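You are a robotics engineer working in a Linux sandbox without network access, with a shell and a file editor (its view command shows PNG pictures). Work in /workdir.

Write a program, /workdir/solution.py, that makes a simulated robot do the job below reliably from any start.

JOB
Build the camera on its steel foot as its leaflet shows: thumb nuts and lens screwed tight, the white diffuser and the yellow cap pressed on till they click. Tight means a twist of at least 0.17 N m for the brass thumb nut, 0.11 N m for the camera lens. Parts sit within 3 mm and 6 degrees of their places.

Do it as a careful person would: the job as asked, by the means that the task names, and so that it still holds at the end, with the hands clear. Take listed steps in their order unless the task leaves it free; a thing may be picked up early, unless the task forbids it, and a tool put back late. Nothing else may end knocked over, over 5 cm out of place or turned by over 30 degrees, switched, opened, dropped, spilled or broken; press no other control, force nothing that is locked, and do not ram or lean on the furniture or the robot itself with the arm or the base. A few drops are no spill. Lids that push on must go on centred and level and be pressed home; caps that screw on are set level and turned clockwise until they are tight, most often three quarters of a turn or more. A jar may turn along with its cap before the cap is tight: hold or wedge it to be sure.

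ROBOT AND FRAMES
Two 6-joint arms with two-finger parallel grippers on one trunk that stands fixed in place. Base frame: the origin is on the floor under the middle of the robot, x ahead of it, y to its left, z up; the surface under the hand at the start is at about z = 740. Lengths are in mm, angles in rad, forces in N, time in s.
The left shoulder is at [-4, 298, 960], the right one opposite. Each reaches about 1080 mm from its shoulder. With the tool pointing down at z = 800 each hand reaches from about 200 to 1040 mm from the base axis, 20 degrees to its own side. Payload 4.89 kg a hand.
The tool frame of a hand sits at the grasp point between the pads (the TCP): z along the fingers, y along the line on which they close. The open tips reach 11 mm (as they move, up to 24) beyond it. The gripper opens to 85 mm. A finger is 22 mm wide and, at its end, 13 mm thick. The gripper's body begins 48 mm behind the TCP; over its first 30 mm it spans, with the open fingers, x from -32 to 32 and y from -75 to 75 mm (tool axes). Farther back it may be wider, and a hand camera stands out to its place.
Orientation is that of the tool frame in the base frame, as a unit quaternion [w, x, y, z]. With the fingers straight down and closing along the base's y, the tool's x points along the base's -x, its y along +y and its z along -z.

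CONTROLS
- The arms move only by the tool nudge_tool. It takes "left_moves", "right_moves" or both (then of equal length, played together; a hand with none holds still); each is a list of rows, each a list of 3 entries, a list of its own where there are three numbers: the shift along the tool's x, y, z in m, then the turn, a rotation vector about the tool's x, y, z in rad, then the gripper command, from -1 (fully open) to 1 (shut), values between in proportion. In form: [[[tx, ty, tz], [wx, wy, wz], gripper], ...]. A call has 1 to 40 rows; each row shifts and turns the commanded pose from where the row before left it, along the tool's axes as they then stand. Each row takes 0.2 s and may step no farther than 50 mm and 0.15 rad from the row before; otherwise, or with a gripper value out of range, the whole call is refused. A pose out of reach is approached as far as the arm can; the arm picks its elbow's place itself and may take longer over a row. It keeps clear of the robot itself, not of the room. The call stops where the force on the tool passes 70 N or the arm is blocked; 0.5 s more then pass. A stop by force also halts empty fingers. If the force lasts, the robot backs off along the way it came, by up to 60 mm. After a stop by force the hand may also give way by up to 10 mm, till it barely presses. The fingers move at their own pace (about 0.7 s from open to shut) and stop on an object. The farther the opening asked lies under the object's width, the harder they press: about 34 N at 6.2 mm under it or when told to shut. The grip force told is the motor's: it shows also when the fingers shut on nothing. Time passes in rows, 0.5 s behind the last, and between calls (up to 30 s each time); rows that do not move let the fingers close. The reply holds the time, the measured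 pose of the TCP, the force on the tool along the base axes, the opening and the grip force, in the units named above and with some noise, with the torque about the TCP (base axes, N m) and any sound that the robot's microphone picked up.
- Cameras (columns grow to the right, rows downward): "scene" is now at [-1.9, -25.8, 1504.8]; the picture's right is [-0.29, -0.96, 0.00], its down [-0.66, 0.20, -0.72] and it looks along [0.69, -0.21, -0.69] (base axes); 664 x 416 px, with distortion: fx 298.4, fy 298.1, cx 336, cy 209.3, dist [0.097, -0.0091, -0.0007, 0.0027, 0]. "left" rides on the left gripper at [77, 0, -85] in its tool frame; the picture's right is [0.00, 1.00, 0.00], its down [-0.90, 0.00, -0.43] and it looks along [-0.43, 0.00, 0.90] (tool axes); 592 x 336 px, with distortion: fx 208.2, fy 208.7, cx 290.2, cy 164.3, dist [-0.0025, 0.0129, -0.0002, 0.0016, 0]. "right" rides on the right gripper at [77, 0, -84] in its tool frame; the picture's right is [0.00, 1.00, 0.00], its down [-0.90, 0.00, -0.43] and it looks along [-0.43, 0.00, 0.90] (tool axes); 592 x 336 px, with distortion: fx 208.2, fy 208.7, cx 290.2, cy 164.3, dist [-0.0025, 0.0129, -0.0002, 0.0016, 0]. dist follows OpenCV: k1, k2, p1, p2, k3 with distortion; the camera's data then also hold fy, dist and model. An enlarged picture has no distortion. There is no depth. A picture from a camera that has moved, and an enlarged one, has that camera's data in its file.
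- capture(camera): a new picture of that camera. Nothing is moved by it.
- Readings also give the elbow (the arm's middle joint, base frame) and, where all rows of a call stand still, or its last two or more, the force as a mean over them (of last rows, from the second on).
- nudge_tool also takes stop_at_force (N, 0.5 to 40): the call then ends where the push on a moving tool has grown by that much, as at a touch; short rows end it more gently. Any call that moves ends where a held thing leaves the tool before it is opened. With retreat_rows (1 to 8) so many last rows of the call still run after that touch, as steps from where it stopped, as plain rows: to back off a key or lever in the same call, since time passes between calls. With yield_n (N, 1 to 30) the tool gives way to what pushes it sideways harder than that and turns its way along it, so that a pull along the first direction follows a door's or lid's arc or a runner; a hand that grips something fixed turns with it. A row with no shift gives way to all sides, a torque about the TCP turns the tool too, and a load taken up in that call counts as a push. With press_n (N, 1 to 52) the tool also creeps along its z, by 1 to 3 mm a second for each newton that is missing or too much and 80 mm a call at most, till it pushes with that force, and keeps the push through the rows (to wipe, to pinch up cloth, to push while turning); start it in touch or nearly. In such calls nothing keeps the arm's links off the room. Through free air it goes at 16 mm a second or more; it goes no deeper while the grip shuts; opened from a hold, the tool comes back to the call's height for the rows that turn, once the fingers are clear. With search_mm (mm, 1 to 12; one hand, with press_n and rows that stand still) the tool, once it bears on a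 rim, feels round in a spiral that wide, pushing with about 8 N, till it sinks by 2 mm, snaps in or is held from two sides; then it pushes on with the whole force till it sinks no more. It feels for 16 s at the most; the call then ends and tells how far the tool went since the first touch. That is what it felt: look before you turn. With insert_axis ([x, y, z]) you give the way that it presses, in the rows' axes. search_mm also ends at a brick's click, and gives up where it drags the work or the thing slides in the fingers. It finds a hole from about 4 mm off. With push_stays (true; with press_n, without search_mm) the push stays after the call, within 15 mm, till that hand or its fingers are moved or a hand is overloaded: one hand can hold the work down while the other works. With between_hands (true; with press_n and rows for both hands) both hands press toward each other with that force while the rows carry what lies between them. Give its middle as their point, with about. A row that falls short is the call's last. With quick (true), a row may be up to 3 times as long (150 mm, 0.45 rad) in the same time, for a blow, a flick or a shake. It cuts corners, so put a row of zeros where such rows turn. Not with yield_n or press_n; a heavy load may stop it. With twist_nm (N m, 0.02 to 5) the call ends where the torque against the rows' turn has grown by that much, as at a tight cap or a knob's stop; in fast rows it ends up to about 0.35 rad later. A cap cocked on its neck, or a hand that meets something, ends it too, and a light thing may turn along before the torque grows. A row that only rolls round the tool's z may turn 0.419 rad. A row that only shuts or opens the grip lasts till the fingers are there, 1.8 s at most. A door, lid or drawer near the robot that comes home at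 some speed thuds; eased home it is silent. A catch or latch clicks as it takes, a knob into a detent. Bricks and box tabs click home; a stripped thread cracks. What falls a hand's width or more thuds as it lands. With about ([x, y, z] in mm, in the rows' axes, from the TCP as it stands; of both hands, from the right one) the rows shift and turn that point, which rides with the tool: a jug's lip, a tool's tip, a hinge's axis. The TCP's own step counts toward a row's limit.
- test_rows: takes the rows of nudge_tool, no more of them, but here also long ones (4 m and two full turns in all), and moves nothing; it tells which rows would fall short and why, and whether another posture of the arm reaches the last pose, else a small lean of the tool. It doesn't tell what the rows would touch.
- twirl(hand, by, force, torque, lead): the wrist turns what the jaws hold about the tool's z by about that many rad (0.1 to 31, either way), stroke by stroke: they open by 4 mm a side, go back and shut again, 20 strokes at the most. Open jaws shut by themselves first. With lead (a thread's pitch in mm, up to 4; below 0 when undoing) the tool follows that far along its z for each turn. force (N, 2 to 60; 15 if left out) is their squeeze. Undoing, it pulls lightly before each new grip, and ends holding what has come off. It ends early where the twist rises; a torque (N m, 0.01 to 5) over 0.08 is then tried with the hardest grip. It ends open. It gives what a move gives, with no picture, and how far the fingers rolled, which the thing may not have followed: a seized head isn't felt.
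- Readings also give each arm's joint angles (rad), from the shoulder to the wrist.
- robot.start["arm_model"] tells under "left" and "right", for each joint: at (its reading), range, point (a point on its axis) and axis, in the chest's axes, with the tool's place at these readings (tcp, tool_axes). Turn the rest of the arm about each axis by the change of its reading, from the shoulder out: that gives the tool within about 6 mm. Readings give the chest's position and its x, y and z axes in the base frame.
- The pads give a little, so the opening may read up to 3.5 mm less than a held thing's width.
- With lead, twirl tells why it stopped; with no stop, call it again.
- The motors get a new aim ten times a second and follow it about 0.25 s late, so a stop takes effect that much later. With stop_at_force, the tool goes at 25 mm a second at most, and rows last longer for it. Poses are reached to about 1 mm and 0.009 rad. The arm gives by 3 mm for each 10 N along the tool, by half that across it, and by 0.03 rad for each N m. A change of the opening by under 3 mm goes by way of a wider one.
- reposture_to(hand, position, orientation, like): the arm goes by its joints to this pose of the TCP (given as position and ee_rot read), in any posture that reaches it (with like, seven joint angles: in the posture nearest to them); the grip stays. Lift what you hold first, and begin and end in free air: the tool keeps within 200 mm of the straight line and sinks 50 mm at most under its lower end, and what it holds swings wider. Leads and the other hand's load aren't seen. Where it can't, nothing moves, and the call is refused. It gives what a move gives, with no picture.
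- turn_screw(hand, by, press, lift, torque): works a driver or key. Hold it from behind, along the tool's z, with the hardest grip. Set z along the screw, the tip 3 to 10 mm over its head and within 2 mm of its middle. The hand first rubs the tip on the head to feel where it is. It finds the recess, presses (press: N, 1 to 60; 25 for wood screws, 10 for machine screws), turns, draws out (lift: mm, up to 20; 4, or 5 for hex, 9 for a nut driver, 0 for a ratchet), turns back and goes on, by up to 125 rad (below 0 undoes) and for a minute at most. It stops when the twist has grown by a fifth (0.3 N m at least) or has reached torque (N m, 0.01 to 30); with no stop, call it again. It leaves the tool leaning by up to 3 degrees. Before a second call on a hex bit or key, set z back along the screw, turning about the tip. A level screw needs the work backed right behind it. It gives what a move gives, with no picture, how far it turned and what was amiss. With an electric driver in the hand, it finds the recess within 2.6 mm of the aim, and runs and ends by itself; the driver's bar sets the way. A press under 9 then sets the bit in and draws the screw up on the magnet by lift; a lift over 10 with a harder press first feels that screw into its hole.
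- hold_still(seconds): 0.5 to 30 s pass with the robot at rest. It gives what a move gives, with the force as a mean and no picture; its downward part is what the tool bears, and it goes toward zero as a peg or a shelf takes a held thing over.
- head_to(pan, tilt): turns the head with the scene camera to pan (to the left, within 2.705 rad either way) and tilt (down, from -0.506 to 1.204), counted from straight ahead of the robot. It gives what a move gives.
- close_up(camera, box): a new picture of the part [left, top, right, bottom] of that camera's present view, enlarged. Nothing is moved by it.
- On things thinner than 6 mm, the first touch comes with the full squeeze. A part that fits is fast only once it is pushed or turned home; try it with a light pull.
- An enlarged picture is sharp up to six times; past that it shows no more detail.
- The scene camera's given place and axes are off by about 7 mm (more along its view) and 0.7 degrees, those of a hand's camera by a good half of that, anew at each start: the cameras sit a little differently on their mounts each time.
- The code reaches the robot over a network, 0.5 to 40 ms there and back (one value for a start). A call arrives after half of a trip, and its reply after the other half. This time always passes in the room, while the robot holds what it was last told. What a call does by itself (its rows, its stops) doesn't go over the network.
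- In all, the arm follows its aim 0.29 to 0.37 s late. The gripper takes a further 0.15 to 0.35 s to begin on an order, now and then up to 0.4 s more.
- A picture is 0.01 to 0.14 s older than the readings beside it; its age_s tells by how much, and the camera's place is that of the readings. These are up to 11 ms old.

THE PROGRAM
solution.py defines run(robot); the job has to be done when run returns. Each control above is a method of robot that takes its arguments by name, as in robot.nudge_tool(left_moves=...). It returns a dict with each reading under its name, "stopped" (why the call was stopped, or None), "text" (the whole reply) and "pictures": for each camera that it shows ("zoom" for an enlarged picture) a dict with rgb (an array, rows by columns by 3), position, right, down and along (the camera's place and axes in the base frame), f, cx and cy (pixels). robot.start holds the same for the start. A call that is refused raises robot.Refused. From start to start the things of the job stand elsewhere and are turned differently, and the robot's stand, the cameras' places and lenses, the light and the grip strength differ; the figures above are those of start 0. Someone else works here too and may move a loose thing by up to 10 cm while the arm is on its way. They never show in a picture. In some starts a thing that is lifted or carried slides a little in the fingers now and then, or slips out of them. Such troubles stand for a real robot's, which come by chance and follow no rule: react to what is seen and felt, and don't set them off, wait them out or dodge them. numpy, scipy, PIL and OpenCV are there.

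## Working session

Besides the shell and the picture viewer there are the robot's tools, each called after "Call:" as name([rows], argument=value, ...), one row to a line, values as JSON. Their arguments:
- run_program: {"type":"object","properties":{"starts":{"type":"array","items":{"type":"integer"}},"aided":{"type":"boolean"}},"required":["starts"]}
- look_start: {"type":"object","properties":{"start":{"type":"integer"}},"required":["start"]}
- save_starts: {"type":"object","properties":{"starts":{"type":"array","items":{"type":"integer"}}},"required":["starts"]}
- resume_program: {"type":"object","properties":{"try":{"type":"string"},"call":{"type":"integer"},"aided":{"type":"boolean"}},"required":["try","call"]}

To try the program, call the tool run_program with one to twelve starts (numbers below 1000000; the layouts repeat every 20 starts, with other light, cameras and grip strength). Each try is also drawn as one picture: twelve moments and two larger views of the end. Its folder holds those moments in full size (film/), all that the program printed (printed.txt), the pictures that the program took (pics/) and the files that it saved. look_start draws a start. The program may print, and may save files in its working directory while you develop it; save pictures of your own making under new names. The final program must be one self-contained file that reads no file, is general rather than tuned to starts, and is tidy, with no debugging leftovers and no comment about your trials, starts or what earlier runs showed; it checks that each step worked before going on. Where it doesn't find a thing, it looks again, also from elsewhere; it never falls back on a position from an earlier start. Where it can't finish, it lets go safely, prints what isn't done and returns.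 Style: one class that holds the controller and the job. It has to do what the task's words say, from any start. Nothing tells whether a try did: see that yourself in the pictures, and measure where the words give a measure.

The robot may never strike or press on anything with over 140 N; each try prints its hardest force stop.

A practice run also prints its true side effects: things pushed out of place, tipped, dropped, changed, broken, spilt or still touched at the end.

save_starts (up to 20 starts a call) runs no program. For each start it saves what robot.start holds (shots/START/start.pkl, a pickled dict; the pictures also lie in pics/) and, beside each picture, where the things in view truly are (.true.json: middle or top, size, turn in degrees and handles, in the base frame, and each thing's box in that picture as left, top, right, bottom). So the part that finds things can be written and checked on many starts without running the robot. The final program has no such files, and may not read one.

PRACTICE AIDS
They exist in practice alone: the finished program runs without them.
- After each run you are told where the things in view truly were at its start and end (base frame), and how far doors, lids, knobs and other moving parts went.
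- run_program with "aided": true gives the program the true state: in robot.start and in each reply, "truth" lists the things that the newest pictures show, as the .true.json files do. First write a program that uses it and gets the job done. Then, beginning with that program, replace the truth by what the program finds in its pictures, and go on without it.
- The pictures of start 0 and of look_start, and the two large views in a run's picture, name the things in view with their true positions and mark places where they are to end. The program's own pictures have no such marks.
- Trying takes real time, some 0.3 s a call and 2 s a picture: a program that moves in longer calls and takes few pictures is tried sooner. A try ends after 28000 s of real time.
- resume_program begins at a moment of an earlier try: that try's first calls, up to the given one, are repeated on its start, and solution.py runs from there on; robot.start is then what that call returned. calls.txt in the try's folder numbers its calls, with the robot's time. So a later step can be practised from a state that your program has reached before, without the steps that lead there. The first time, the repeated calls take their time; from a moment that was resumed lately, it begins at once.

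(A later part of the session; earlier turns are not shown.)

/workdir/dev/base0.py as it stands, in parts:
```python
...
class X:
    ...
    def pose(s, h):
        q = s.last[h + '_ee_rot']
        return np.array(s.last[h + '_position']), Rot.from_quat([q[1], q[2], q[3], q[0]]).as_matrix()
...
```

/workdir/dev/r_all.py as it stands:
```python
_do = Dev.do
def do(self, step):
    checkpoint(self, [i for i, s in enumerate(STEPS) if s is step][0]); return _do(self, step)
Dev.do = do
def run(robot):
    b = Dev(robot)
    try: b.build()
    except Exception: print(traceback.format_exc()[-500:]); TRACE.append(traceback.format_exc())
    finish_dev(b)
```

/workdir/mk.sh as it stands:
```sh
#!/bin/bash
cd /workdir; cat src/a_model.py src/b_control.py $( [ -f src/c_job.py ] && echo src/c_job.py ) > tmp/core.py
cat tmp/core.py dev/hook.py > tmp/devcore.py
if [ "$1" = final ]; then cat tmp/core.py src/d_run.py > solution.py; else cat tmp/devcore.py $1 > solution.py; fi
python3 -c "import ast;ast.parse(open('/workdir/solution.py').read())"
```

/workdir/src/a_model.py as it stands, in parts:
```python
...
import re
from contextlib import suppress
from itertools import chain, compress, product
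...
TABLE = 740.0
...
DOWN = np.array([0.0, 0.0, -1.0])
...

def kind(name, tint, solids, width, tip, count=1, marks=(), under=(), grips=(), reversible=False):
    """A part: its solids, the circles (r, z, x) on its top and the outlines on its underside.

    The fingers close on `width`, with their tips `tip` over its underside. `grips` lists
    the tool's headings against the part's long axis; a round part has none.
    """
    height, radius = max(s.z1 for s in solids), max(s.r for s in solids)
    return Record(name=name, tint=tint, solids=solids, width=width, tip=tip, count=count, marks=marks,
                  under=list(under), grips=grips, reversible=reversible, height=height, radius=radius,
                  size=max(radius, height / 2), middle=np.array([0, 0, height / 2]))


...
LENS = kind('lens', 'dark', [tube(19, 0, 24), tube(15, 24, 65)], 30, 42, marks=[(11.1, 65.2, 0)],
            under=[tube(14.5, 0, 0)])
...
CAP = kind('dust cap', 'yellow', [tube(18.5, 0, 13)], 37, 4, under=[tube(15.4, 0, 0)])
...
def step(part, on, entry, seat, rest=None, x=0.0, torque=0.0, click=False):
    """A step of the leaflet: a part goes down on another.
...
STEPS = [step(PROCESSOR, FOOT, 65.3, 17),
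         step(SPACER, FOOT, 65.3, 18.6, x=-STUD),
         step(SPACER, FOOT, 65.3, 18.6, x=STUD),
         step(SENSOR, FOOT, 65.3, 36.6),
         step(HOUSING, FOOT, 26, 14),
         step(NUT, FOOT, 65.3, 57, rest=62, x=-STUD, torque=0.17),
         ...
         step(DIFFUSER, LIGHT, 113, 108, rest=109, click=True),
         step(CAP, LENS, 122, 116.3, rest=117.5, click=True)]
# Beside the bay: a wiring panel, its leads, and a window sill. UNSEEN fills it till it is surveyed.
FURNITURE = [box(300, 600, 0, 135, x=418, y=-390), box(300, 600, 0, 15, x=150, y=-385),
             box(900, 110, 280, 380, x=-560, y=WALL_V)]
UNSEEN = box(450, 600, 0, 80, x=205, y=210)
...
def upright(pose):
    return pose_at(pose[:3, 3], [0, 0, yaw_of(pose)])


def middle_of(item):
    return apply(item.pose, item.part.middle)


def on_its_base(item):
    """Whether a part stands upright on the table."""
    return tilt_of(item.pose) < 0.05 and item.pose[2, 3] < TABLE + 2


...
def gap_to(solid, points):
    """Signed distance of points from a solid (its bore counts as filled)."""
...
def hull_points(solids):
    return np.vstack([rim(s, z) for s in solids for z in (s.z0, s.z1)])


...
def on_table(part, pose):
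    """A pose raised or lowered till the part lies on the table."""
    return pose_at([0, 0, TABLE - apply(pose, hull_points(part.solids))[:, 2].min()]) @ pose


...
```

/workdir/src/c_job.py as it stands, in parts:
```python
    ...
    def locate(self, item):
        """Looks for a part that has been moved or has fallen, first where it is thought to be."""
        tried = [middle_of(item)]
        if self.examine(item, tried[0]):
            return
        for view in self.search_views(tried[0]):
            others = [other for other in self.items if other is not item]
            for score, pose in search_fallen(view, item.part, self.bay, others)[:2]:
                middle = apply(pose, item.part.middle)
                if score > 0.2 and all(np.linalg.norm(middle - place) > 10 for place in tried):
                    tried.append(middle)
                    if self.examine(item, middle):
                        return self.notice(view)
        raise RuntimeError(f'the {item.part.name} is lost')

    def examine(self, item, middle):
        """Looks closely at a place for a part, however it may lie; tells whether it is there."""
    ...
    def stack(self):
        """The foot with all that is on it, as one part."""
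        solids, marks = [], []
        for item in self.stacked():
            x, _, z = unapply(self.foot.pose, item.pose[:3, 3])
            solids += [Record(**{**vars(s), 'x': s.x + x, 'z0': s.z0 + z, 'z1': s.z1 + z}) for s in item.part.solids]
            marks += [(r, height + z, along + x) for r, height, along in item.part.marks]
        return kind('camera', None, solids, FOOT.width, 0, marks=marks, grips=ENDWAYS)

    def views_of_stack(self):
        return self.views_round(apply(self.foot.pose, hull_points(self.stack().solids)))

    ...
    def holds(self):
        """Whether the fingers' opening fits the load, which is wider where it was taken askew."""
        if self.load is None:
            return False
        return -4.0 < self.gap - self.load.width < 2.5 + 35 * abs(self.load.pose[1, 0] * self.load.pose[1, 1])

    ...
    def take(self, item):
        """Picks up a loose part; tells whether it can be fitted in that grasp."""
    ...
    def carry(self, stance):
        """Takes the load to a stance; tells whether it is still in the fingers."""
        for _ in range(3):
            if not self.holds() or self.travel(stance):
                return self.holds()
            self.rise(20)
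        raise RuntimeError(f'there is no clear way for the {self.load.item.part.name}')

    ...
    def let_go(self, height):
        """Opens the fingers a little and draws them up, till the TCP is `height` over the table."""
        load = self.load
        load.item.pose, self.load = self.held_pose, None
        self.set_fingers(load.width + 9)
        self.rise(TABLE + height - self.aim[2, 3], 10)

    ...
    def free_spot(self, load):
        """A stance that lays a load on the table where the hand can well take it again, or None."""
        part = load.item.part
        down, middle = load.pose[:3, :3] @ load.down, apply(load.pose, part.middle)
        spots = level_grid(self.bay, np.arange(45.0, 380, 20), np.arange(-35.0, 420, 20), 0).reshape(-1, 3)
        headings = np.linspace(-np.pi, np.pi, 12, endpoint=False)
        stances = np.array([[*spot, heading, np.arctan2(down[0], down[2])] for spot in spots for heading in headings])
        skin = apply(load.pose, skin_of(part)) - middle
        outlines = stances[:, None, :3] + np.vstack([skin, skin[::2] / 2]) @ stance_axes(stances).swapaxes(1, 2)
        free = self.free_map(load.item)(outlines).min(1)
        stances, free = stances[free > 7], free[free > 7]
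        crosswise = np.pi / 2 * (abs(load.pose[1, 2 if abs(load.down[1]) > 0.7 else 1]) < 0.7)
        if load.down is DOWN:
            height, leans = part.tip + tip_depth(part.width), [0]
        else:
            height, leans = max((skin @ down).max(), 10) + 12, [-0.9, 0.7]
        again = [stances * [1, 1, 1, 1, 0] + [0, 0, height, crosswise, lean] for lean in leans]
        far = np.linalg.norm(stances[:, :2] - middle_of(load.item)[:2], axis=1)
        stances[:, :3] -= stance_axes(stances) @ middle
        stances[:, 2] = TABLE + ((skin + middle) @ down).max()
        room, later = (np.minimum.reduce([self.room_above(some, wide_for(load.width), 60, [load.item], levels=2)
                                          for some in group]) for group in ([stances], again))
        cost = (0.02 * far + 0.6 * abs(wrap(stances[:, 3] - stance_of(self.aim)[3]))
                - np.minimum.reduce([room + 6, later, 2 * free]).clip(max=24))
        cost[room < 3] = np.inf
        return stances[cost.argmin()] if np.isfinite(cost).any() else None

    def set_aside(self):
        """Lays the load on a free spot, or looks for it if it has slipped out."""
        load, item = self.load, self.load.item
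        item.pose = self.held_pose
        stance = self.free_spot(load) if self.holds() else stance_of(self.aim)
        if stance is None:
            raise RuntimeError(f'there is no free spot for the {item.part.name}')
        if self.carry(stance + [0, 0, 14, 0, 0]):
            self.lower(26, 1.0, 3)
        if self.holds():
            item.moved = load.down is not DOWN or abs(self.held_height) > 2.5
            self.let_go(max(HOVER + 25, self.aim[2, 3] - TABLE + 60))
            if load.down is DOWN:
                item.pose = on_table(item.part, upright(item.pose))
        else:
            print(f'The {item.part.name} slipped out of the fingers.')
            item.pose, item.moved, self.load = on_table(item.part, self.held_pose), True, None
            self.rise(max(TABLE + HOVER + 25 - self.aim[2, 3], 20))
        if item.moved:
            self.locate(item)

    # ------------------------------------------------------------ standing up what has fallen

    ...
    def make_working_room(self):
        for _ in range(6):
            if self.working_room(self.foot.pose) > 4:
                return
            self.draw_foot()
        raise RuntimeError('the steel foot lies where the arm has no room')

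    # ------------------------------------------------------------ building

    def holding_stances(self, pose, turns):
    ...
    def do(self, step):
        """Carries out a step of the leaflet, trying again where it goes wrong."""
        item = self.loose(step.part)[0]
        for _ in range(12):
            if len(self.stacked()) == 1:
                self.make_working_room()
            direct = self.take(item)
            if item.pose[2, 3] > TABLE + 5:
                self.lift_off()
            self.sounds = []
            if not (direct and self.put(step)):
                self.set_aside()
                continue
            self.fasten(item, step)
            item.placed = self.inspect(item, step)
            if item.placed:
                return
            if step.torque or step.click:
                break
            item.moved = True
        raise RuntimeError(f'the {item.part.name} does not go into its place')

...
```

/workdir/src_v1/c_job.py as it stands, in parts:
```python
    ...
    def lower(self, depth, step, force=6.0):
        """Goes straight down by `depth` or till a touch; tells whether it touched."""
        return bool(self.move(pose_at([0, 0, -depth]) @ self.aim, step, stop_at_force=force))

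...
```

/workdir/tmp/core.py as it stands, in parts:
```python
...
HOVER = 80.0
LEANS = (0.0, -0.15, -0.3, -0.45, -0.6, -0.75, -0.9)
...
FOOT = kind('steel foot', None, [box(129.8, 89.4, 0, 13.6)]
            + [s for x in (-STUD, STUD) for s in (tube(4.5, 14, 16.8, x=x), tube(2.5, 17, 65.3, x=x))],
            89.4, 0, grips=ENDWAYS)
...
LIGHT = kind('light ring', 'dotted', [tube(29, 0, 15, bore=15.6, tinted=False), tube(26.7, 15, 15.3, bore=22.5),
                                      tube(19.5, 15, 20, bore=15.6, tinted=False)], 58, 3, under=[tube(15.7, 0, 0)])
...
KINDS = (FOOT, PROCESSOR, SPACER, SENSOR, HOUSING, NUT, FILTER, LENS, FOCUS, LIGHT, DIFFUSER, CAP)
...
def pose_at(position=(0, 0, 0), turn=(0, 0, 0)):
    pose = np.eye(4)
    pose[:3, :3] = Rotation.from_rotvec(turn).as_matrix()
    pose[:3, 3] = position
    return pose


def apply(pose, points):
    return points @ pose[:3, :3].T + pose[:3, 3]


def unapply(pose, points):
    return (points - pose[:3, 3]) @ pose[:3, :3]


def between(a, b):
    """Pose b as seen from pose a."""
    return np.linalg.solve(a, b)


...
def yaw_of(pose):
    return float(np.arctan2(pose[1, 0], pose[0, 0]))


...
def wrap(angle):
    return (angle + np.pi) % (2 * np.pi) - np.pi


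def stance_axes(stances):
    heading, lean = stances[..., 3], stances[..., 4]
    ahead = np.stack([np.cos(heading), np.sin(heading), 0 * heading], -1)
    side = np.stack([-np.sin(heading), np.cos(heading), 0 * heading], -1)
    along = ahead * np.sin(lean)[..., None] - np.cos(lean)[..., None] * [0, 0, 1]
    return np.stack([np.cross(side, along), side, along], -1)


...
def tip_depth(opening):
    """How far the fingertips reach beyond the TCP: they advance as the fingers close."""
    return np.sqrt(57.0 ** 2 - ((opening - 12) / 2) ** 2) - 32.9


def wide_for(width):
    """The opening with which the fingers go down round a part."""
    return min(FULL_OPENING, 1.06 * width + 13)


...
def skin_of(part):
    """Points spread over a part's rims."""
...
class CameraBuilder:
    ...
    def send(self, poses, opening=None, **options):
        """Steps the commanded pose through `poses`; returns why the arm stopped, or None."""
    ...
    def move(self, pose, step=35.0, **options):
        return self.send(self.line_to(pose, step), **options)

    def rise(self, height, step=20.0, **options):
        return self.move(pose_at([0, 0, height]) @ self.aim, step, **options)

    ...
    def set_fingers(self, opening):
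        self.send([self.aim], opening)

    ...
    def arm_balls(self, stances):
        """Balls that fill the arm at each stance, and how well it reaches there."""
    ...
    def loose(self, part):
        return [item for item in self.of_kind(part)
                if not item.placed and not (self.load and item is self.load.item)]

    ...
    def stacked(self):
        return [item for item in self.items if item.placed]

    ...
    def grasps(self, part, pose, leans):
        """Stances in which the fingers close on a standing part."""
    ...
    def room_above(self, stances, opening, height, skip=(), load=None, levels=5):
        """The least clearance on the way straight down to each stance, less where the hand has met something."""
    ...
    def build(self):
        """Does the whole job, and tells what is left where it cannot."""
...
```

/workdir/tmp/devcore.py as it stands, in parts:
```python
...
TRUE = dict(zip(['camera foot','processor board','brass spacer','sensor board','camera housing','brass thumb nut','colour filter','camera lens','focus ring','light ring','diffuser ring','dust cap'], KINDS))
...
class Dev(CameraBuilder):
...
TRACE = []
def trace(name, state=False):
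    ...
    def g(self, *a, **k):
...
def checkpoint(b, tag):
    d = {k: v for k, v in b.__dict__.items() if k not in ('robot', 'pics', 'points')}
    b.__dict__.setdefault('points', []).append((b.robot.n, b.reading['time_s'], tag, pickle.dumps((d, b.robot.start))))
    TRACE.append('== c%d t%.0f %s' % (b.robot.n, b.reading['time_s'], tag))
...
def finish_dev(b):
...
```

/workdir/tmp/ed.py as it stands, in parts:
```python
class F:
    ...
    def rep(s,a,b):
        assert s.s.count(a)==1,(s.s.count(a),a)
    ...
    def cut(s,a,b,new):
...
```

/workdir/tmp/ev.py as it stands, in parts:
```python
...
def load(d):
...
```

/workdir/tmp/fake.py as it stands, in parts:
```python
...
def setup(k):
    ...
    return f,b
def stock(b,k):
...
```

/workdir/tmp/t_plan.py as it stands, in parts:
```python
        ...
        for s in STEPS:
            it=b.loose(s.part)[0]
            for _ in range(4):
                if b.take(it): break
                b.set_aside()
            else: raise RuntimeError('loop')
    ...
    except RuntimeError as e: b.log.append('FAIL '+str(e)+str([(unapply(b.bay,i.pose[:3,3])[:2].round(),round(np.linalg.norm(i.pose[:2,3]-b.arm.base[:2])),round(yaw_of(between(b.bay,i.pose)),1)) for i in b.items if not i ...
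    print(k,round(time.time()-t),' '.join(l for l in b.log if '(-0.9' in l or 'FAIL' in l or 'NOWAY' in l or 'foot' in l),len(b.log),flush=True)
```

View /workdir/tmp/m.png

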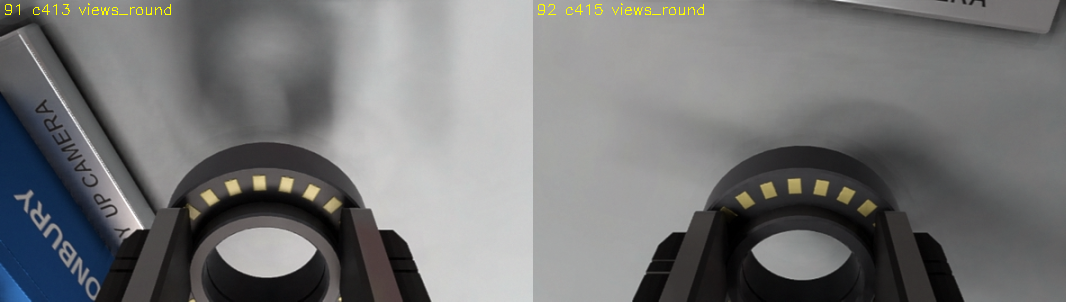

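```bash
cd /workdir/tmp && export OMP_NUM_THREADS=1 OPENBLAS_NUM_THREADS=1 && cat > t_135.py <<'E'
from fake import *
import glob
def state(run,tag):
    d=sorted(glob.glob('/workdir/runs/'+run))[-1]
    pts=pickle.load(open(d+'/points.pkl','rb'))
    n,t,tg,blob=[p for p in pts if p[2]==tag][0]
    import types,__main__
    dd,start=pickle.loads(blob)
    b=Dev.__new__(Dev);b.__dict__.update(dd);b.robot=Record(start=start,n=0)
    for i in b.items: i.part=[k for k in KINDS if k.name==i.part.name][0]
    return b
if __name__=='__main__':
    b=state('025_start135',10)
    f,t=setup(15)
    print('bay err',between(t.bay,b.bay)[:2,3],yaw_of(between(t.bay,b.bay)))
    it=b.loose(LIGHT)[0];print('local',unapply(b.bay,it.pose[:3,3]),'dist',np.linalg.norm(it.pose[:2,3]-b.arm.base[:2]))
    for name,bay in(('est',b.bay),('true',t.bay)):
        b.bay=bay
        for leans in (LEANS,np.arange(-1.2,.5,.075)):
            st=b.grasps(LIGHT,it.pose,leans)
            for H in (77,40):
                room=b.room_above(st,wide_for(58),H,[it])
                o=np.argsort(-room)[:4]
                print(name,H,[(round(room[i],1),round(wrap(st[i,3]-yaw_of(bay)),2),round(st[i,4],2),round(b.arm_balls(st[i:i+1]+[0,0,H,0,0])[2][0])) for i in o])
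    # bay errors over runs
    E=[]
    for d in sorted(glob.glob('/workdir/runs/02[1-5]_*')):
        try: s=state(d.split('/')[-1],1)
        except Exception as e: continue
        k=int(d.split('start')[1]);f,t=setup(k%20);e=between(t.bay,s.bay)
        far=unapply(t.bay,apply(s.bay,np.array([415,497,0.])))-[415,497,0]
        print(k,e[:2,3].round(1),round(yaw_of(e),4),far[:2].round(1),end=' | ')
E
python3 t_135.py; cat bench.py
```

```text
bay err [-0.63  2.08] -0.0003848428775601132
local [377.09 420.42  -0.  ] dist 1019.1534069402779
est 77 [(np.float64(-0.3), np.float64(-2.01), np.float64(-0.9), 15), (np.float64(-0.8), np.float64(-2.01), np.float64(-0.75), 22), (np.float64(-2.1), np.float64(-2.01), np.float64(-0.6), 26), (np.float64(-3.5), np.float64(-2.01), np.float64(-0.45), -3)]
est 40 [(np.float64(-0.3), np.float64(-2.01), np.float64(-0.9), 15), (np.float64(-0.8), np.float64(-2.01), np.float64(-0.75), 22), (np.float64(-2.1), np.float64(-2.01), np.float64(-0.6), 26), (np.float64(-3.5), np.float64(-2.01), np.float64(-0.45), -1)]
est 77 [(np.float64(2.2), np.float64(-2.53), np.float64(-0.53), 5), (np.float64(-0.3), np.float64(-2.01), np.float64(-0.98), 11), (np.float64(-0.3), np.float64(-2.01), np.float64(-0.9), 15), (np.float64(-0.5), np.float64(-2.01), np.float64(-0.83), 19)]
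est 40 [(np.float64(2.2), np.float64(-2.53), np.float64(-0.53), 7), (np.float64(-0.3), np.float64(-2.01), np.float64(-0.98), 11), (np.float64(-0.3), np.float64(-2.01), np.float64(-0.9), 15), (np.float64(-0.5), np.float64(-2.01), np.float64(-0.83), 19)]
true 77 [(np.float64(0.1), np.float64(-2.01), np.float64(-0.9), 15), (np.float64(-0.4), np.float64(-2.01), np.float64(-0.75), 22), (np.float64(-1.7), np.float64(-2.01), np.float64(-0.6), 26), (np.float64(-3.1), np.float64(-2.01), np.float64(-0.45), -3)]
true 40 [(np.float64(0.1), np.float64(-2.01), np.float64(-0.9), 15), (np.float64(-0.4), np.float64(-2.01), np.float64(-0.75), 22), (np.float64(-1.7), np.float64(-2.01), np.float64(-0.6), 26), (np.float64(-3.1), np.float64(-2.01), np.float64(-0.45), -1)]
true 77 [(np.float64(2.2), np.float64(-2.53), np.float64(-0.53), 5), (np.float64(0.2), np.float64(-2.01), np.float64(-0.98), 11), (np.float64(0.1), np.float64(-2.01), np.float64(-0.9), 15), (np.float64(-0.0), np.float64(-2.01), np.float64(-0.83), 19)]
true 40 [(np.float64(2.2), np.float64(-2.53), np.float64(-0.53), 7), (np.float64(0.2), np.float64(-2.01), np.float64(-0.98), 11), (np.float64(0.1), np.float64(-2.01), np.float64(-0.9), 15), (np.float64(-0.0), np.float64(-2.01), np.float64(-0.83), 19)]
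101 [2.6 1.4] 0.0022 [1.5 2.3] | 102 [1. 1.] 0.0003 [0.9 1.1] | 104 [1.  1.3] -0.0006 [1.3 1.1] | 105 [2.2 1.4] 0.0032 [0.6 2.8] | 106 [-0.   2.3] -0.0033 [1.6 0.9] | 107 [1.6 2. ] -0.0011 [2.1 1.5] | 108 [-1.6  4.3] 0.0012 [-2.2  4.8] | 109 [2.  1.6] -0.0016 [2.8 0.9] | 110 [2.2 2.6] 0.002 [1.2 3.4] | 111 [11.   0.8] 0.0024 [9.8 1.8] | 112 [1.7 2. ] 0.0014 [1.  2.6] | 113 [2. 1.] 0.0019 [1.1 1.7] | 27 [10.2  2. ] 0.0027 [8.8 3.1] | 34 [1.6 3.5] -0.0001 [1.7 3.5] | 38 [2.  3.1] -0.0012 [2.6 2.6] | 39 [1. 1.] -0.0 [1. 1.] | 116 [0.6 2.9] -0.0013 [1.3 2.3] | 126 [2. 1.] 0.0001 [1.9 1. ] | 127 [6.2 2.4] 0.0013 [5.6 3. ] | 128 [-4.1  9.1] -0.0024 [-2.9  8.2] | 129 [-0.   2.3] -0.003 [1.5 1.1] | 130 [0.2 1.7] 0.0034 [-1.5  3.1] | 131 [2.  0.9] 0.0015 [1.2 1.6] | 132 [1.1 2. ] 0.0011 [0.6 2.4] | 133 [2. 1.] -0.0 [2. 1.] | 134 [2.2 1.7] 0.0019 [1.3 2.5] | 135 [-0.6  2.1] -0.0004 [-0.4  1.9] | 136 [1.6 2.9] 0.0002 [1.5 3. ] | 137 [-0.   3.3] -0.0058 [2.9 0.9] | import json,numpy as np,pickle,cv2
names=['camera foot','processor board','brass spacer','sensor board','camera housing','brass thumb nut','colour filter','camera lens','focus ring','light ring','diffuser ring','dust cap']
FA=(0,1,5,7,8,10,12,14,15,16)
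def things(s):
    T={}
    for c in ('scene','left','right'):
        for t in json.load(open(f'/workdir/shots/{s}/pics/000_{c}.true.json'))['things']: T[(t['name'],tuple(t['centre']))]=t
    return list(T.values())
def bench(s):
    a=-np.pi/4 if s%20 in FA else 0;R=np.array([[np.cos(a),-np.sin(a)],[np.sin(a),np.cos(a)]])
    for t in things(s%20):
        if 'lead' in t['name'] or 'plug' in t['name']:
            u,v=R.T@t['centre'][:2];k=['blue','red','yellow'].index(t['name'].split()[0])
            if 'lead' in t['name']: o=np.array([u-610,v+80*k-138])
            else:
                o=min((np.array([u-708,v+80*k-w]) for w in (155,121)),key=lambda o:abs(o[1]/50-round(o[1]/50)))
            o=np.round(o/50)*50+[505,251];return a,R,o
if __name__=='__main__':
  for s in range(20):
    a,R,o=bench(s);T=[t for t in things(s) if t['name'] in names];Q=np.array([R.T@t['centre'][:2]-o for t in T])
    f=[q for q,t in zip(Q,T) if t['name']=='camera foot'][0]
    far=[(t['name'][:9],q.round().astype(int).tolist(),int(np.hypot(*(np.array(t['centre'][:2])-[60,-420 if a else 420])))) for q,t in zip(Q,T) if (np.hypot(*(np.array(t['centre'][:2])-[60,-420]))>985 if a else q[1]>430)]
    print(s,o,'foot',f.round(),'u',Q[:,0].min().round(),Q[:,0].max().round(),'v',Q[:,1].min().round(),Q[:,1].max().round(),far)
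  L=pickle.load(open('/workdir/tmp/geo.pkl','rb'))
  H={}
  for s in range(20):
    d=pickle.load(open(f'/workdir/shots/{s}/start.pkl','rb'))
    for c in ('left','right'):
        im=d['pictures'][c]['rgb'].astype('f4');ch=im/(im.sum(2,keepdims=True)+1);w=np.median(ch[im.sum(2)>200],0);im=im/(3*w)
        a=(im[...,0]-.5*im[...,1]-.5*im[...,2])/(im.max(2)+12);b=.866*(im[...,1]-im[...,2])/(im.max(2)+12);m=np.hypot(a,b);h=np.degrees(np.arctan2(b,a))
        H.setdefault('white',[]).append((w[0]/w[1]*100,w[2]/w[1]))
        for t in json.load(open(f'/workdir/shots/{s}/pics/000_{c}.true.json'))['things']:
            if 'box' not in t: continue
            x0,y0,x1,y1=t['box'];mm=m[y0:y1,x0:x1]
            if mm.size>60 and (mm>.3).mean()>.3:
                k=mm>np.percentile(mm,70);H.setdefault(t['name'],[]).append((np.median(h[y0:y1,x0:x1][k]),np.median(mm[k])))
  for k,v in H.items():
    if k in names+['white']: print(k,len(v),np.percentile(v,[0,10,50,90,100],axis=0).T.round(2).tolist())
```

```bash
cd /workdir/tmp && export OMP_NUM_THREADS=1 OPENBLAS_NUM_THREADS=1 && cat > t_map.py <<'E'
"""share of places at which no grasp is found, for variants"""
from fake import *
def fine(part,pose,leans,n):
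    turns=np.add.outer(part.grips,np.linspace(-.33,.33,5)).ravel() if part.grips else np.linspace(-np.pi,np.pi,n,False)
    b=B; out=[]
    headings, leans = (g.ravel() for g in np.meshgrid(yaw_of(pose) + turns, leans))
    stances = np.c_[np.zeros((len(leans), 3)), headings, leans]
    corner = np.clip(25 * leans, -7, 7)
    touch = np.c_[corner, 0 * corner, np.full(len(leans), tip_depth(part.width))]
    stances[:, :3] = pose[:3, 3] - np.einsum('nij,nj->ni', stance_axes(stances), touch)
    stances[:, 2] += part.tip + (11 - abs(corner)) * abs(np.sin(leans))
    return stances
rng=np.random.default_rng(int(sys.argv[1]));res={}
# real layouts: extremes
if sys.argv[1]=='0':
  for k in range(20):
    f,B=setup(k);stock(B,k)
    for i in B.items:
        if i.part is FOOT: continue
        L=unapply(B.bay,apply(i.pose,skin_of(i.part)))
        st=B.grasps(i.part,i.pose,LEANS);r=B.room_above(st,wide_for(i.part.width),HOVER-i.part.tip,B.items).max()
        if r<6: print(k,i.part.name,'room %.1f umax %.0f vmax %.0f dist %.0f'%(r,L[:,0].max(),L[:,1].max(),np.linalg.norm(i.pose[:2,3]-B.arm.base[:2])))
for n in range(int(sys.argv[2])):
    k=n%20;f,B=setup(k);B.items=[];B.surveyed=True
    for part in KINDS[1:]:
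        while True:
            pose=B.bay@pose_at([rng.uniform(15,400),rng.uniform(-50,480),0],[0,0,rng.uniform(-3.14,3.14)])
            L=unapply(B.bay,apply(pose,skin_of(part)))
            if L[:,0].min()>5 and L[:,0].max()<408 and L[:,1].max()<488 and np.linalg.norm(pose[:2,3]-B.arm.base[:2])<1060: break
        H=HOVER-part.tip
        r0=B.room_above(B.grasps(part,pose,LEANS),wide_for(part.width),H).max()
        r=[r0]*4
        if r0<1:
            st=fine(part,pose,np.arange(-.9,.46,.075),72)
            r=[r0,B.room_above(st,wide_for(part.width),H).max(),B.room_above(st,part.width+6,H).max(),B.room_above(st,part.width+6,40,levels=3).max()]
            print(k,B.hand,part.name,unapply(B.bay,pose[:3,3])[:2].round(),round(np.linalg.norm(pose[:2,3]-B.arm.base[:2])),np.round(r,1))
        res.setdefault(part.name,[]).append(r)
print({p:(np.array(v)<1).sum(0).tolist() for p,v in res.items()})
E
(python3 t_map.py 0 200 > m0.txt &  python3 t_map.py 1 200 > m1.txt; wait); cat m0.txt m1.txt
```

```text
6 left housing [117. 423.] 571 [-1.8 -1.8 -1.8 -0.4]
{'processor board': [0, 0, 0, 0], 'spacer': [0, 0, 0, 0], 'sensor board': [0, 0, 0, 0], 'housing': [1, 1, 1, 1], 'thumb nut': [0, 0, 0, 0], 'colour filter': [0, 0, 0, 0], 'lens': [0, 0, 0, 0], 'focus ring': [0, 0, 0, 0], 'light ring': [0, 0, 0, 0], 'diffuser': [0, 0, 0, 0], 'dust cap': [0, 0, 0, 0]}
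6 left housing [340. 448.] 785 [-21.9 -21.9 -21.9 -21.9]
17 left housing [323. 422.] 760 [-26.5 -23.4 -23.4 -23.4]
7 right housing [343. 402.] 1025 [-1.1 -1.1 -1.1 -1.1]
11 left housing [315. 418.] 784 [-4.8  3.3  3.3  3.3]
{'processor board': [0, 0, 0, 0], 'spacer': [0, 0, 0, 0], 'sensor board': [0, 0, 0, 0], 'housing': [4, 3, 3, 3], 'thumb nut': [0, 0, 0, 0], 'colour filter': [0, 0, 0, 0], 'lens': [0, 0, 0, 0], 'focus ring': [0, 0, 0, 0], 'light ring': [0, 0, 0, 0], 'diffuser': [0, 0, 0, 0], 'dust cap': [0, 0, 0, 0]}
```

```bash
cd /workdir/tmp && export OMP_NUM_THREADS=1 OPENBLAS_NUM_THREADS=1 && python3 - <<'E'
from t_135 import *
b=state('025_start135',10);it=b.loose(LIGHT)[0];st=b.grasps(LIGHT,it.pose,LEANS)
for name,skip in (('all there',[it]),('no loose',[i for i in b.items if not i.placed]),('no stack',[it]+b.stacked())):
    print(name,round(b.room_above(st,wide_for(58),77,skip).max(),1))
E
cat ed.py; ls ../dev; cat ../dev/r_drop*.py | head -70
```

```text
all there -0.3
no loose -0.3
no stack 20.5
class F:
    def __init__(s,p): s.p='/workdir/src/'+p;s.s=open(s.p).read()
    def rep(s,a,b):
        assert s.s.count(a)==1,(s.s.count(a),a)
        s.s=s.s.replace(a,b);s.save()
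    def cut(s,a,b,new):
        assert s.s.count(a)==1,(s.s.count(a),a)
        i=s.s.index(a);j=s.s.index(b,i+1) if b else len(s.s);s.s=s.s[:i]+new+s.s[j:];s.save()
    def save(s): open(s.p,'w').write(s.s)
base0.py
e1.py
e2.py
e3.py
hook.py
r_all.py
r_drop.py
r_fall.py
r_job.py
r_scan.py
r_skew.py
r_survey.py
vis0.py
x1.py
x2.py
xh.py
def true_of(b, item, near):
    c = [t for t in b.robot.truth or [] if TRUE.get(t['name']) is item.part
         and all(np.linalg.norm(np.array(t['centre'][:2]) - apply(o.pose, o.part.middle)[:2]) > 6 for o in b.of_kind(item.part) if o is not item)]
    return min(c, key=lambda t: np.linalg.norm(np.array(t['centre'][:2]) - near[:2])) if c else None
def drop(b, item, rng, angle=None, spot=None):
    """takes the item with a leaning hand and lets it fall turned"""
    global LEANS
    keep = LEANS; LEANS = (-0.6, -0.75, -0.45)
    if b.choose_grasp(item)[0] is None: LEANS = keep
    b.take(item); LEANS = keep
    s0 = stance_of(b.aim)
    if spot is None:
        g = level_grid(b.bay, np.arange(110., 320, 15), np.arange(60., 330, 15), 0).reshape(-1, 3)
        f = b.free_map(item)(g[None])[0]; spot = g[np.argmax(np.minimum(f, 60) + rng.random(len(f)) * 15)]
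    want = s0[4] + (rng.uniform(1.2, 2.2) if angle is None else angle)
    for lean in np.arange(min(want, 1.5), -0.5, -0.15):
        st = np.array([[*spot[:2], TABLE + z, h, lean] for z in (75, 90, 110) for h in np.linspace(-np.pi, np.pi, 16, endpoint=False)])
        room = b.room_above(st, 85, 50, load=b.load, levels=2)
        cost = 0.02 * st[:, 2] + abs(wrap(st[:, 3] - s0[3])) * .3; cost[room < 8] = np.inf
        if np.isfinite(cost).any() and b.route(st[cost.argmin()]) is not None and b.travel(st[cost.argmin()]): break
    place = b.held_pose[:3, 3]; b.load = None; b.set_fingers(85); b.robot.hold_still(seconds=2); b.rise(50)
    item.pose = pose_at([*place[:2], TABLE])
    TRACE.append('DROP %s turned %.2f' % (item.part.name, stance_of(b.tool)[4] - s0[4]))
def run(robot):
    b = Dev(robot); rng = np.random.default_rng(int(robot.start['left_joint angles'][0] * 1e5) % 9999 + int(robot.start['pictures']['left']['rgb'].sum()) % 9999); drops = []
    try:
        b.prepare()
        order = [i for i in b.items if not i.placed]; rng.shuffle(order)
        for item in order:
            try: drop(b, item, rng)
            except RuntimeError as e: print(e); b.load = None; b.set_fingers(85); b.rise(50); continue
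            first, t = len(b.pics), None
            for n, v in enumerate(b.search_views(item.pose[:3, 3])):
                t = true_of(b, item, item.pose[:3, 3]) or t
                if t and n >= 1: break
            if not t: print('lost', item.part.name); b.items = [i for i in b.items if i is not item]; continue
            mid = len(b.pics); c = np.array(t['centre'])
            guess = item.pose
            item.pose = pose_at(c, [0, 0, np.radians(t['yaw'])]) @ pose_at(turn=[np.radians(t['tilt']), 0, 0]) @ pose_at(-item.part.middle)
            h = stance_of(b.aim)[3]
            for turn in (0, 2.0, -2.0):
                if b.look_from(c, 175, h + turn, 0.45): b.picture(c + hull_points([tube(item.part.radius + 8, -15, 15)]), 12)
            t = true_of(b, item, c) or t
            drops.append((KINDS.index(item.part), first, mid, len(b.pics), t, guess)); print(item.part.name, t['tilt'], t['centre'][2], int(np.linalg.norm(c[:2] - guess[:2, 3])))
    except Exception:
        print(traceback.format_exc()[-500:]); TRACE.append(traceback.format_exc())
    pickle.dump(drops, open('drops.pkl', 'wb')); finish_dev(b)
```

```bash
cd /workdir/tmp && export OMP_NUM_THREADS=1 OPENBLAS_NUM_THREADS=1 && python3 - <<'E'
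from ed import F
a=F('a_model.py')
a.rep("from contextlib import suppress","from contextlib import contextmanager, suppress")
a.rep('''def kind(name, tint''','''def shifted(solid, x, z):
    return Record(**{**vars(solid), 'x': solid.x + x, 'z0': solid.z0 + z, 'z1': solid.z1 + z})


def kind(name, tint''')
a.rep('''         step(CAP, LENS, 122, 116.3, rest=117.5, click=True)]
''','''         step(CAP, LENS, 122, 116.3, rest=117.5, click=True)]
FINISHED = kind('camera', None, [shifted(solid, each.x, each.seat) for each in STEPS for solid in each.part.solids],
                FOOT.width, 0)
''')
c=F('c_job.py')
c.rep('''            solids += [Record(**{**vars(s), 'x': s.x + x, 'z0': s.z0 + z, 'z1': s.z1 + z}) for s in item.part.solids]
''','''            solids += [shifted(solid, x, z) for solid in item.part.solids]
''')
c.rep('''    def views_of_stack(self):''','''    @contextmanager
    def camera_finished(self):
        """Lets the plans made meanwhile reckon with the finished camera."""
        self.items.append(Record(part=FINISHED, pose=self.foot.pose, placed=True))
        yield
        self.items.pop()

    def views_of_stack(self):''')
c.rep('''        """Looks for a part that has been moved or has fallen, first where it is thought to be."""
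        tried = [middle_of(item)]
        if self.examine(item, tried[0]):
            return
''','''        """Looks for a part that has been moved or has fallen, first where it is thought to be, or on the camera."""
        tried = [middle_of(item)]
        if gap_to(FOOT.solids[0], unapply(self.foot.pose, tried[0])) < 10:
            tried += [tried[0] + [0, 0, height] for height in np.arange(self.top(), 25, -35)]
        if any(self.examine(item, middle) for middle in tried):
            return
''')
c.rep('''        room, later = (np.minimum.reduce([self.room_above(some, wide_for(load.width), 60, [load.item], levels=2)
                                          for some in group]) for group in ([stances], again))
''','''        way = wide_for(load.width), 60, [load.item]
        room = self.room_above(stances, *way, levels=2)
        with self.camera_finished():
            later = np.minimum.reduce([self.room_above(some, *way, levels=2) for some in again])
''')
c.cut('''    def set_aside(self):''','''    # ------------------------------------------------------------ standing up''','''    def catches(self):
        """Whether the fingers have shut anew on a load that has slid, and not on the camera.

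        The load is then taken to hang from their tips.
        """
        self.set_fingers(0)
        load, tips = self.load, apply(self.tool, np.array([0, 0, tip_depth(self.gap)]))
        if self.gap < 3 or min(gap_to(solid, unapply(self.foot.pose, tips)) for solid in self.stack().solids) < 8:
            return False
        top = apply(self.held_pose, hull_points(load.item.part.solids))[:, 2].max()
        load.pose = between(self.tool, pose_at([0, 0, tips[2] + 2 - top]) @ self.held_pose)
        load.width, load.item.moved = self.gap, True
        return True

    def set_aside(self):
        """Lays the load on a free spot, or looks for it if it has slipped out."""
        load, item, landed = self.load, self.load.item, False
        while not landed and (self.holds() or self.catches()):
            item.pose = self.held_pose
            stance = self.free_spot(load)
            if stance is None:
                raise RuntimeError(f'there is no free spot for the {item.part.name}')
            landed = self.carry(stance + [0, 0, 14, 0, 0])
        if landed:
            self.lower(39, 1.0, 3)
        if not self.holds():
            print(f'The {item.part.name} slipped out of the fingers.')
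        item.moved |= not (self.holds() and load.down is DOWN and abs(self.held_height) < 2.5)
        self.let_go(max(HOVER + 25, self.aim[2, 3] - TABLE + (60 if landed else 20)))
        item.pose = on_table(item.part, item.pose if item.moved else upright(item.pose))
        if item.moved:
            self.locate(item)

''')
c.rep('''    # ------------------------------------------------------------ building
''','''    def free_hemmed_parts(self, but):
        """Sets aside the standing parts at which the hand would have no room once the camera has grown."""
        loose = [item for item in self.items if not item.placed]
        for item in loose:
            if item is not but and on_its_base(item):
                way = self.grasps(item.part, item.pose, LEANS), wide_for(item.part.width), HOVER - item.part.tip, loose
                with self.camera_finished():
                    later = self.room_above(*way).max()
                if later < 5 and self.room_above(*way).max() > max(later, 0) + 2:
                    self.take(item)
                    self.set_aside()

    # ------------------------------------------------------------ building
''')
c.rep('''                self.make_working_room()
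            direct''','''                self.make_working_room()
            self.free_hemmed_parts(item)
            direct''')
E
grep -n "\.moved" ../src/*.py
```

```text
../src/c_job.py:21:                    item.pose, item.moved = pose, True
../src/c_job.py:62:        item.pose, item.moved = pose, False
../src/c_job.py:239:            if item.moved:
../src/c_job.py:252:            if item.moved or not self.measure(item, self.close_view(part, item.pose)):
../src/c_job.py:253:                item.moved = True
../src/c_job.py:279:        load.item.moved = True
../src/c_job.py:358:        load.width, load.item.moved = self.gap, True
../src/c_job.py:374:        item.moved |= not (self.holds() and load.down is DOWN and abs(self.held_height) < 2.5)
../src/c_job.py:376:        item.pose = on_table(item.part, item.pose if item.moved else upright(item.pose))
../src/c_job.py:377:        if item.moved:
../src/c_job.py:702:            item.moved = True
```

```bash
cd /workdir && ./mk.sh dev/r_all.py && cd tmp && export OMP_NUM_THREADS=1 OPENBLAS_NUM_THREADS=1 && python3 - <<'E'
s=open('t_plan.py').read()
s=s.replace("""            it=b.loose(s.part)[0]
""","""            it=b.loose(s.part)[0]
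            n=len(b.log);b.free_hemmed_parts(it)
            if len(b.log)>n: b.log.append('HEM%s'%b.log[n:])
""").replace("or 'foot' in l)","or 'foot' in l or 'HEM' in l)")
open('t_plan.py','w').write(s)
E
(timeout 560 python3 t_plan.py $(seq 0 2 60) > p0.txt 2>&1 & timeout 560 python3 t_plan.py $(seq 1 2 61) > p1.txt 2>&1; wait); cat p0.txt p1.txt | grep -E "HEM|FAIL|NOWAY|Error" | cut -c1-220; cat p0.txt p1.txt | wc -l
```

```text
34 12 HEM['space(-0.8)'] 19
56 12 HEM['colou(-0.6)'] 19
15 15 HEM['light(-0.6)'] 17
29 11 light(-0.9) HEM['light(-0.9)'] 18
62
```

```bash
cd /workdir && cat > dev/r_inj.py <<'E'
"""practice only: lets parts fall over the camera, and has the light ring caught by its collar"""
PLAN = {}
def slip(b):
    b.set_fingers(b.load.width + 12); b.send([b.aim] * 3); b.set_fingers(0)
    TRACE.append('c%d INJECT gap %.1f TRUE %s' % (b.robot.n, b.gap, b.load.item.part.name))
_do, _low, _feed = Dev.do, Dev.carry_low, Dev.feed
def do(self, step):
    self.index = [i for i, s in enumerate(STEPS) if s is step][0]
    checkpoint(self, self.index); return _do(self, step)
def carry_low(self, stance):
    if PLAN.get(self.index) == 'collar':
        del PLAN[self.index]; self.set_fingers(70); self.rise(12.5); self.set_fingers(0); self.rise(3)
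        TRACE.append('c%d INJECT collar gap %.1f' % (self.robot.n, self.gap)); return _low(self, stance)
    r = _low(self, stance)
    if r and PLAN.get(self.index) == 'hover':
        del PLAN[self.index]; self.move(pose_at([*self.rng.uniform(-4, 4, 2), 0]) @ self.aim); slip(self); return self.holds()
    return r
def feed(self, step):
    if PLAN.get(self.index) == 'low':
        del PLAN[self.index]; self.lower(5, 0.7); slip(self)
    return self.holds() and _feed(self, step)
Dev.do, Dev.carry_low, Dev.feed = do, carry_low, feed
trace('catches', True)
def run(robot):
    b = Dev(robot); b.rng = np.random.default_rng(int(robot.start['pictures']['left']['rgb'].sum()) % 99991)
    for i in b.rng.choice(13, 5, replace=False): PLAN[int(i)] = str(b.rng.choice(['hover', 'hover', 'low']))
    if b.rng.random() < .6: PLAN[10] = 'collar'
    print(sorted(PLAN.items()))
    try: b.build()
    except Exception: print(traceback.format_exc()[-500:]); TRACE.append(traceback.format_exc())
    finish_dev(b)
E
./mk.sh dev/r_inj.py; cd tmp; export OMP_NUM_THREADS=1 OPENBLAS_NUM_THREADS=1; nohup python3 t_plan.py $(seq 62 260) > p2.txt 2>&1 &
```

```text
(no output)
```

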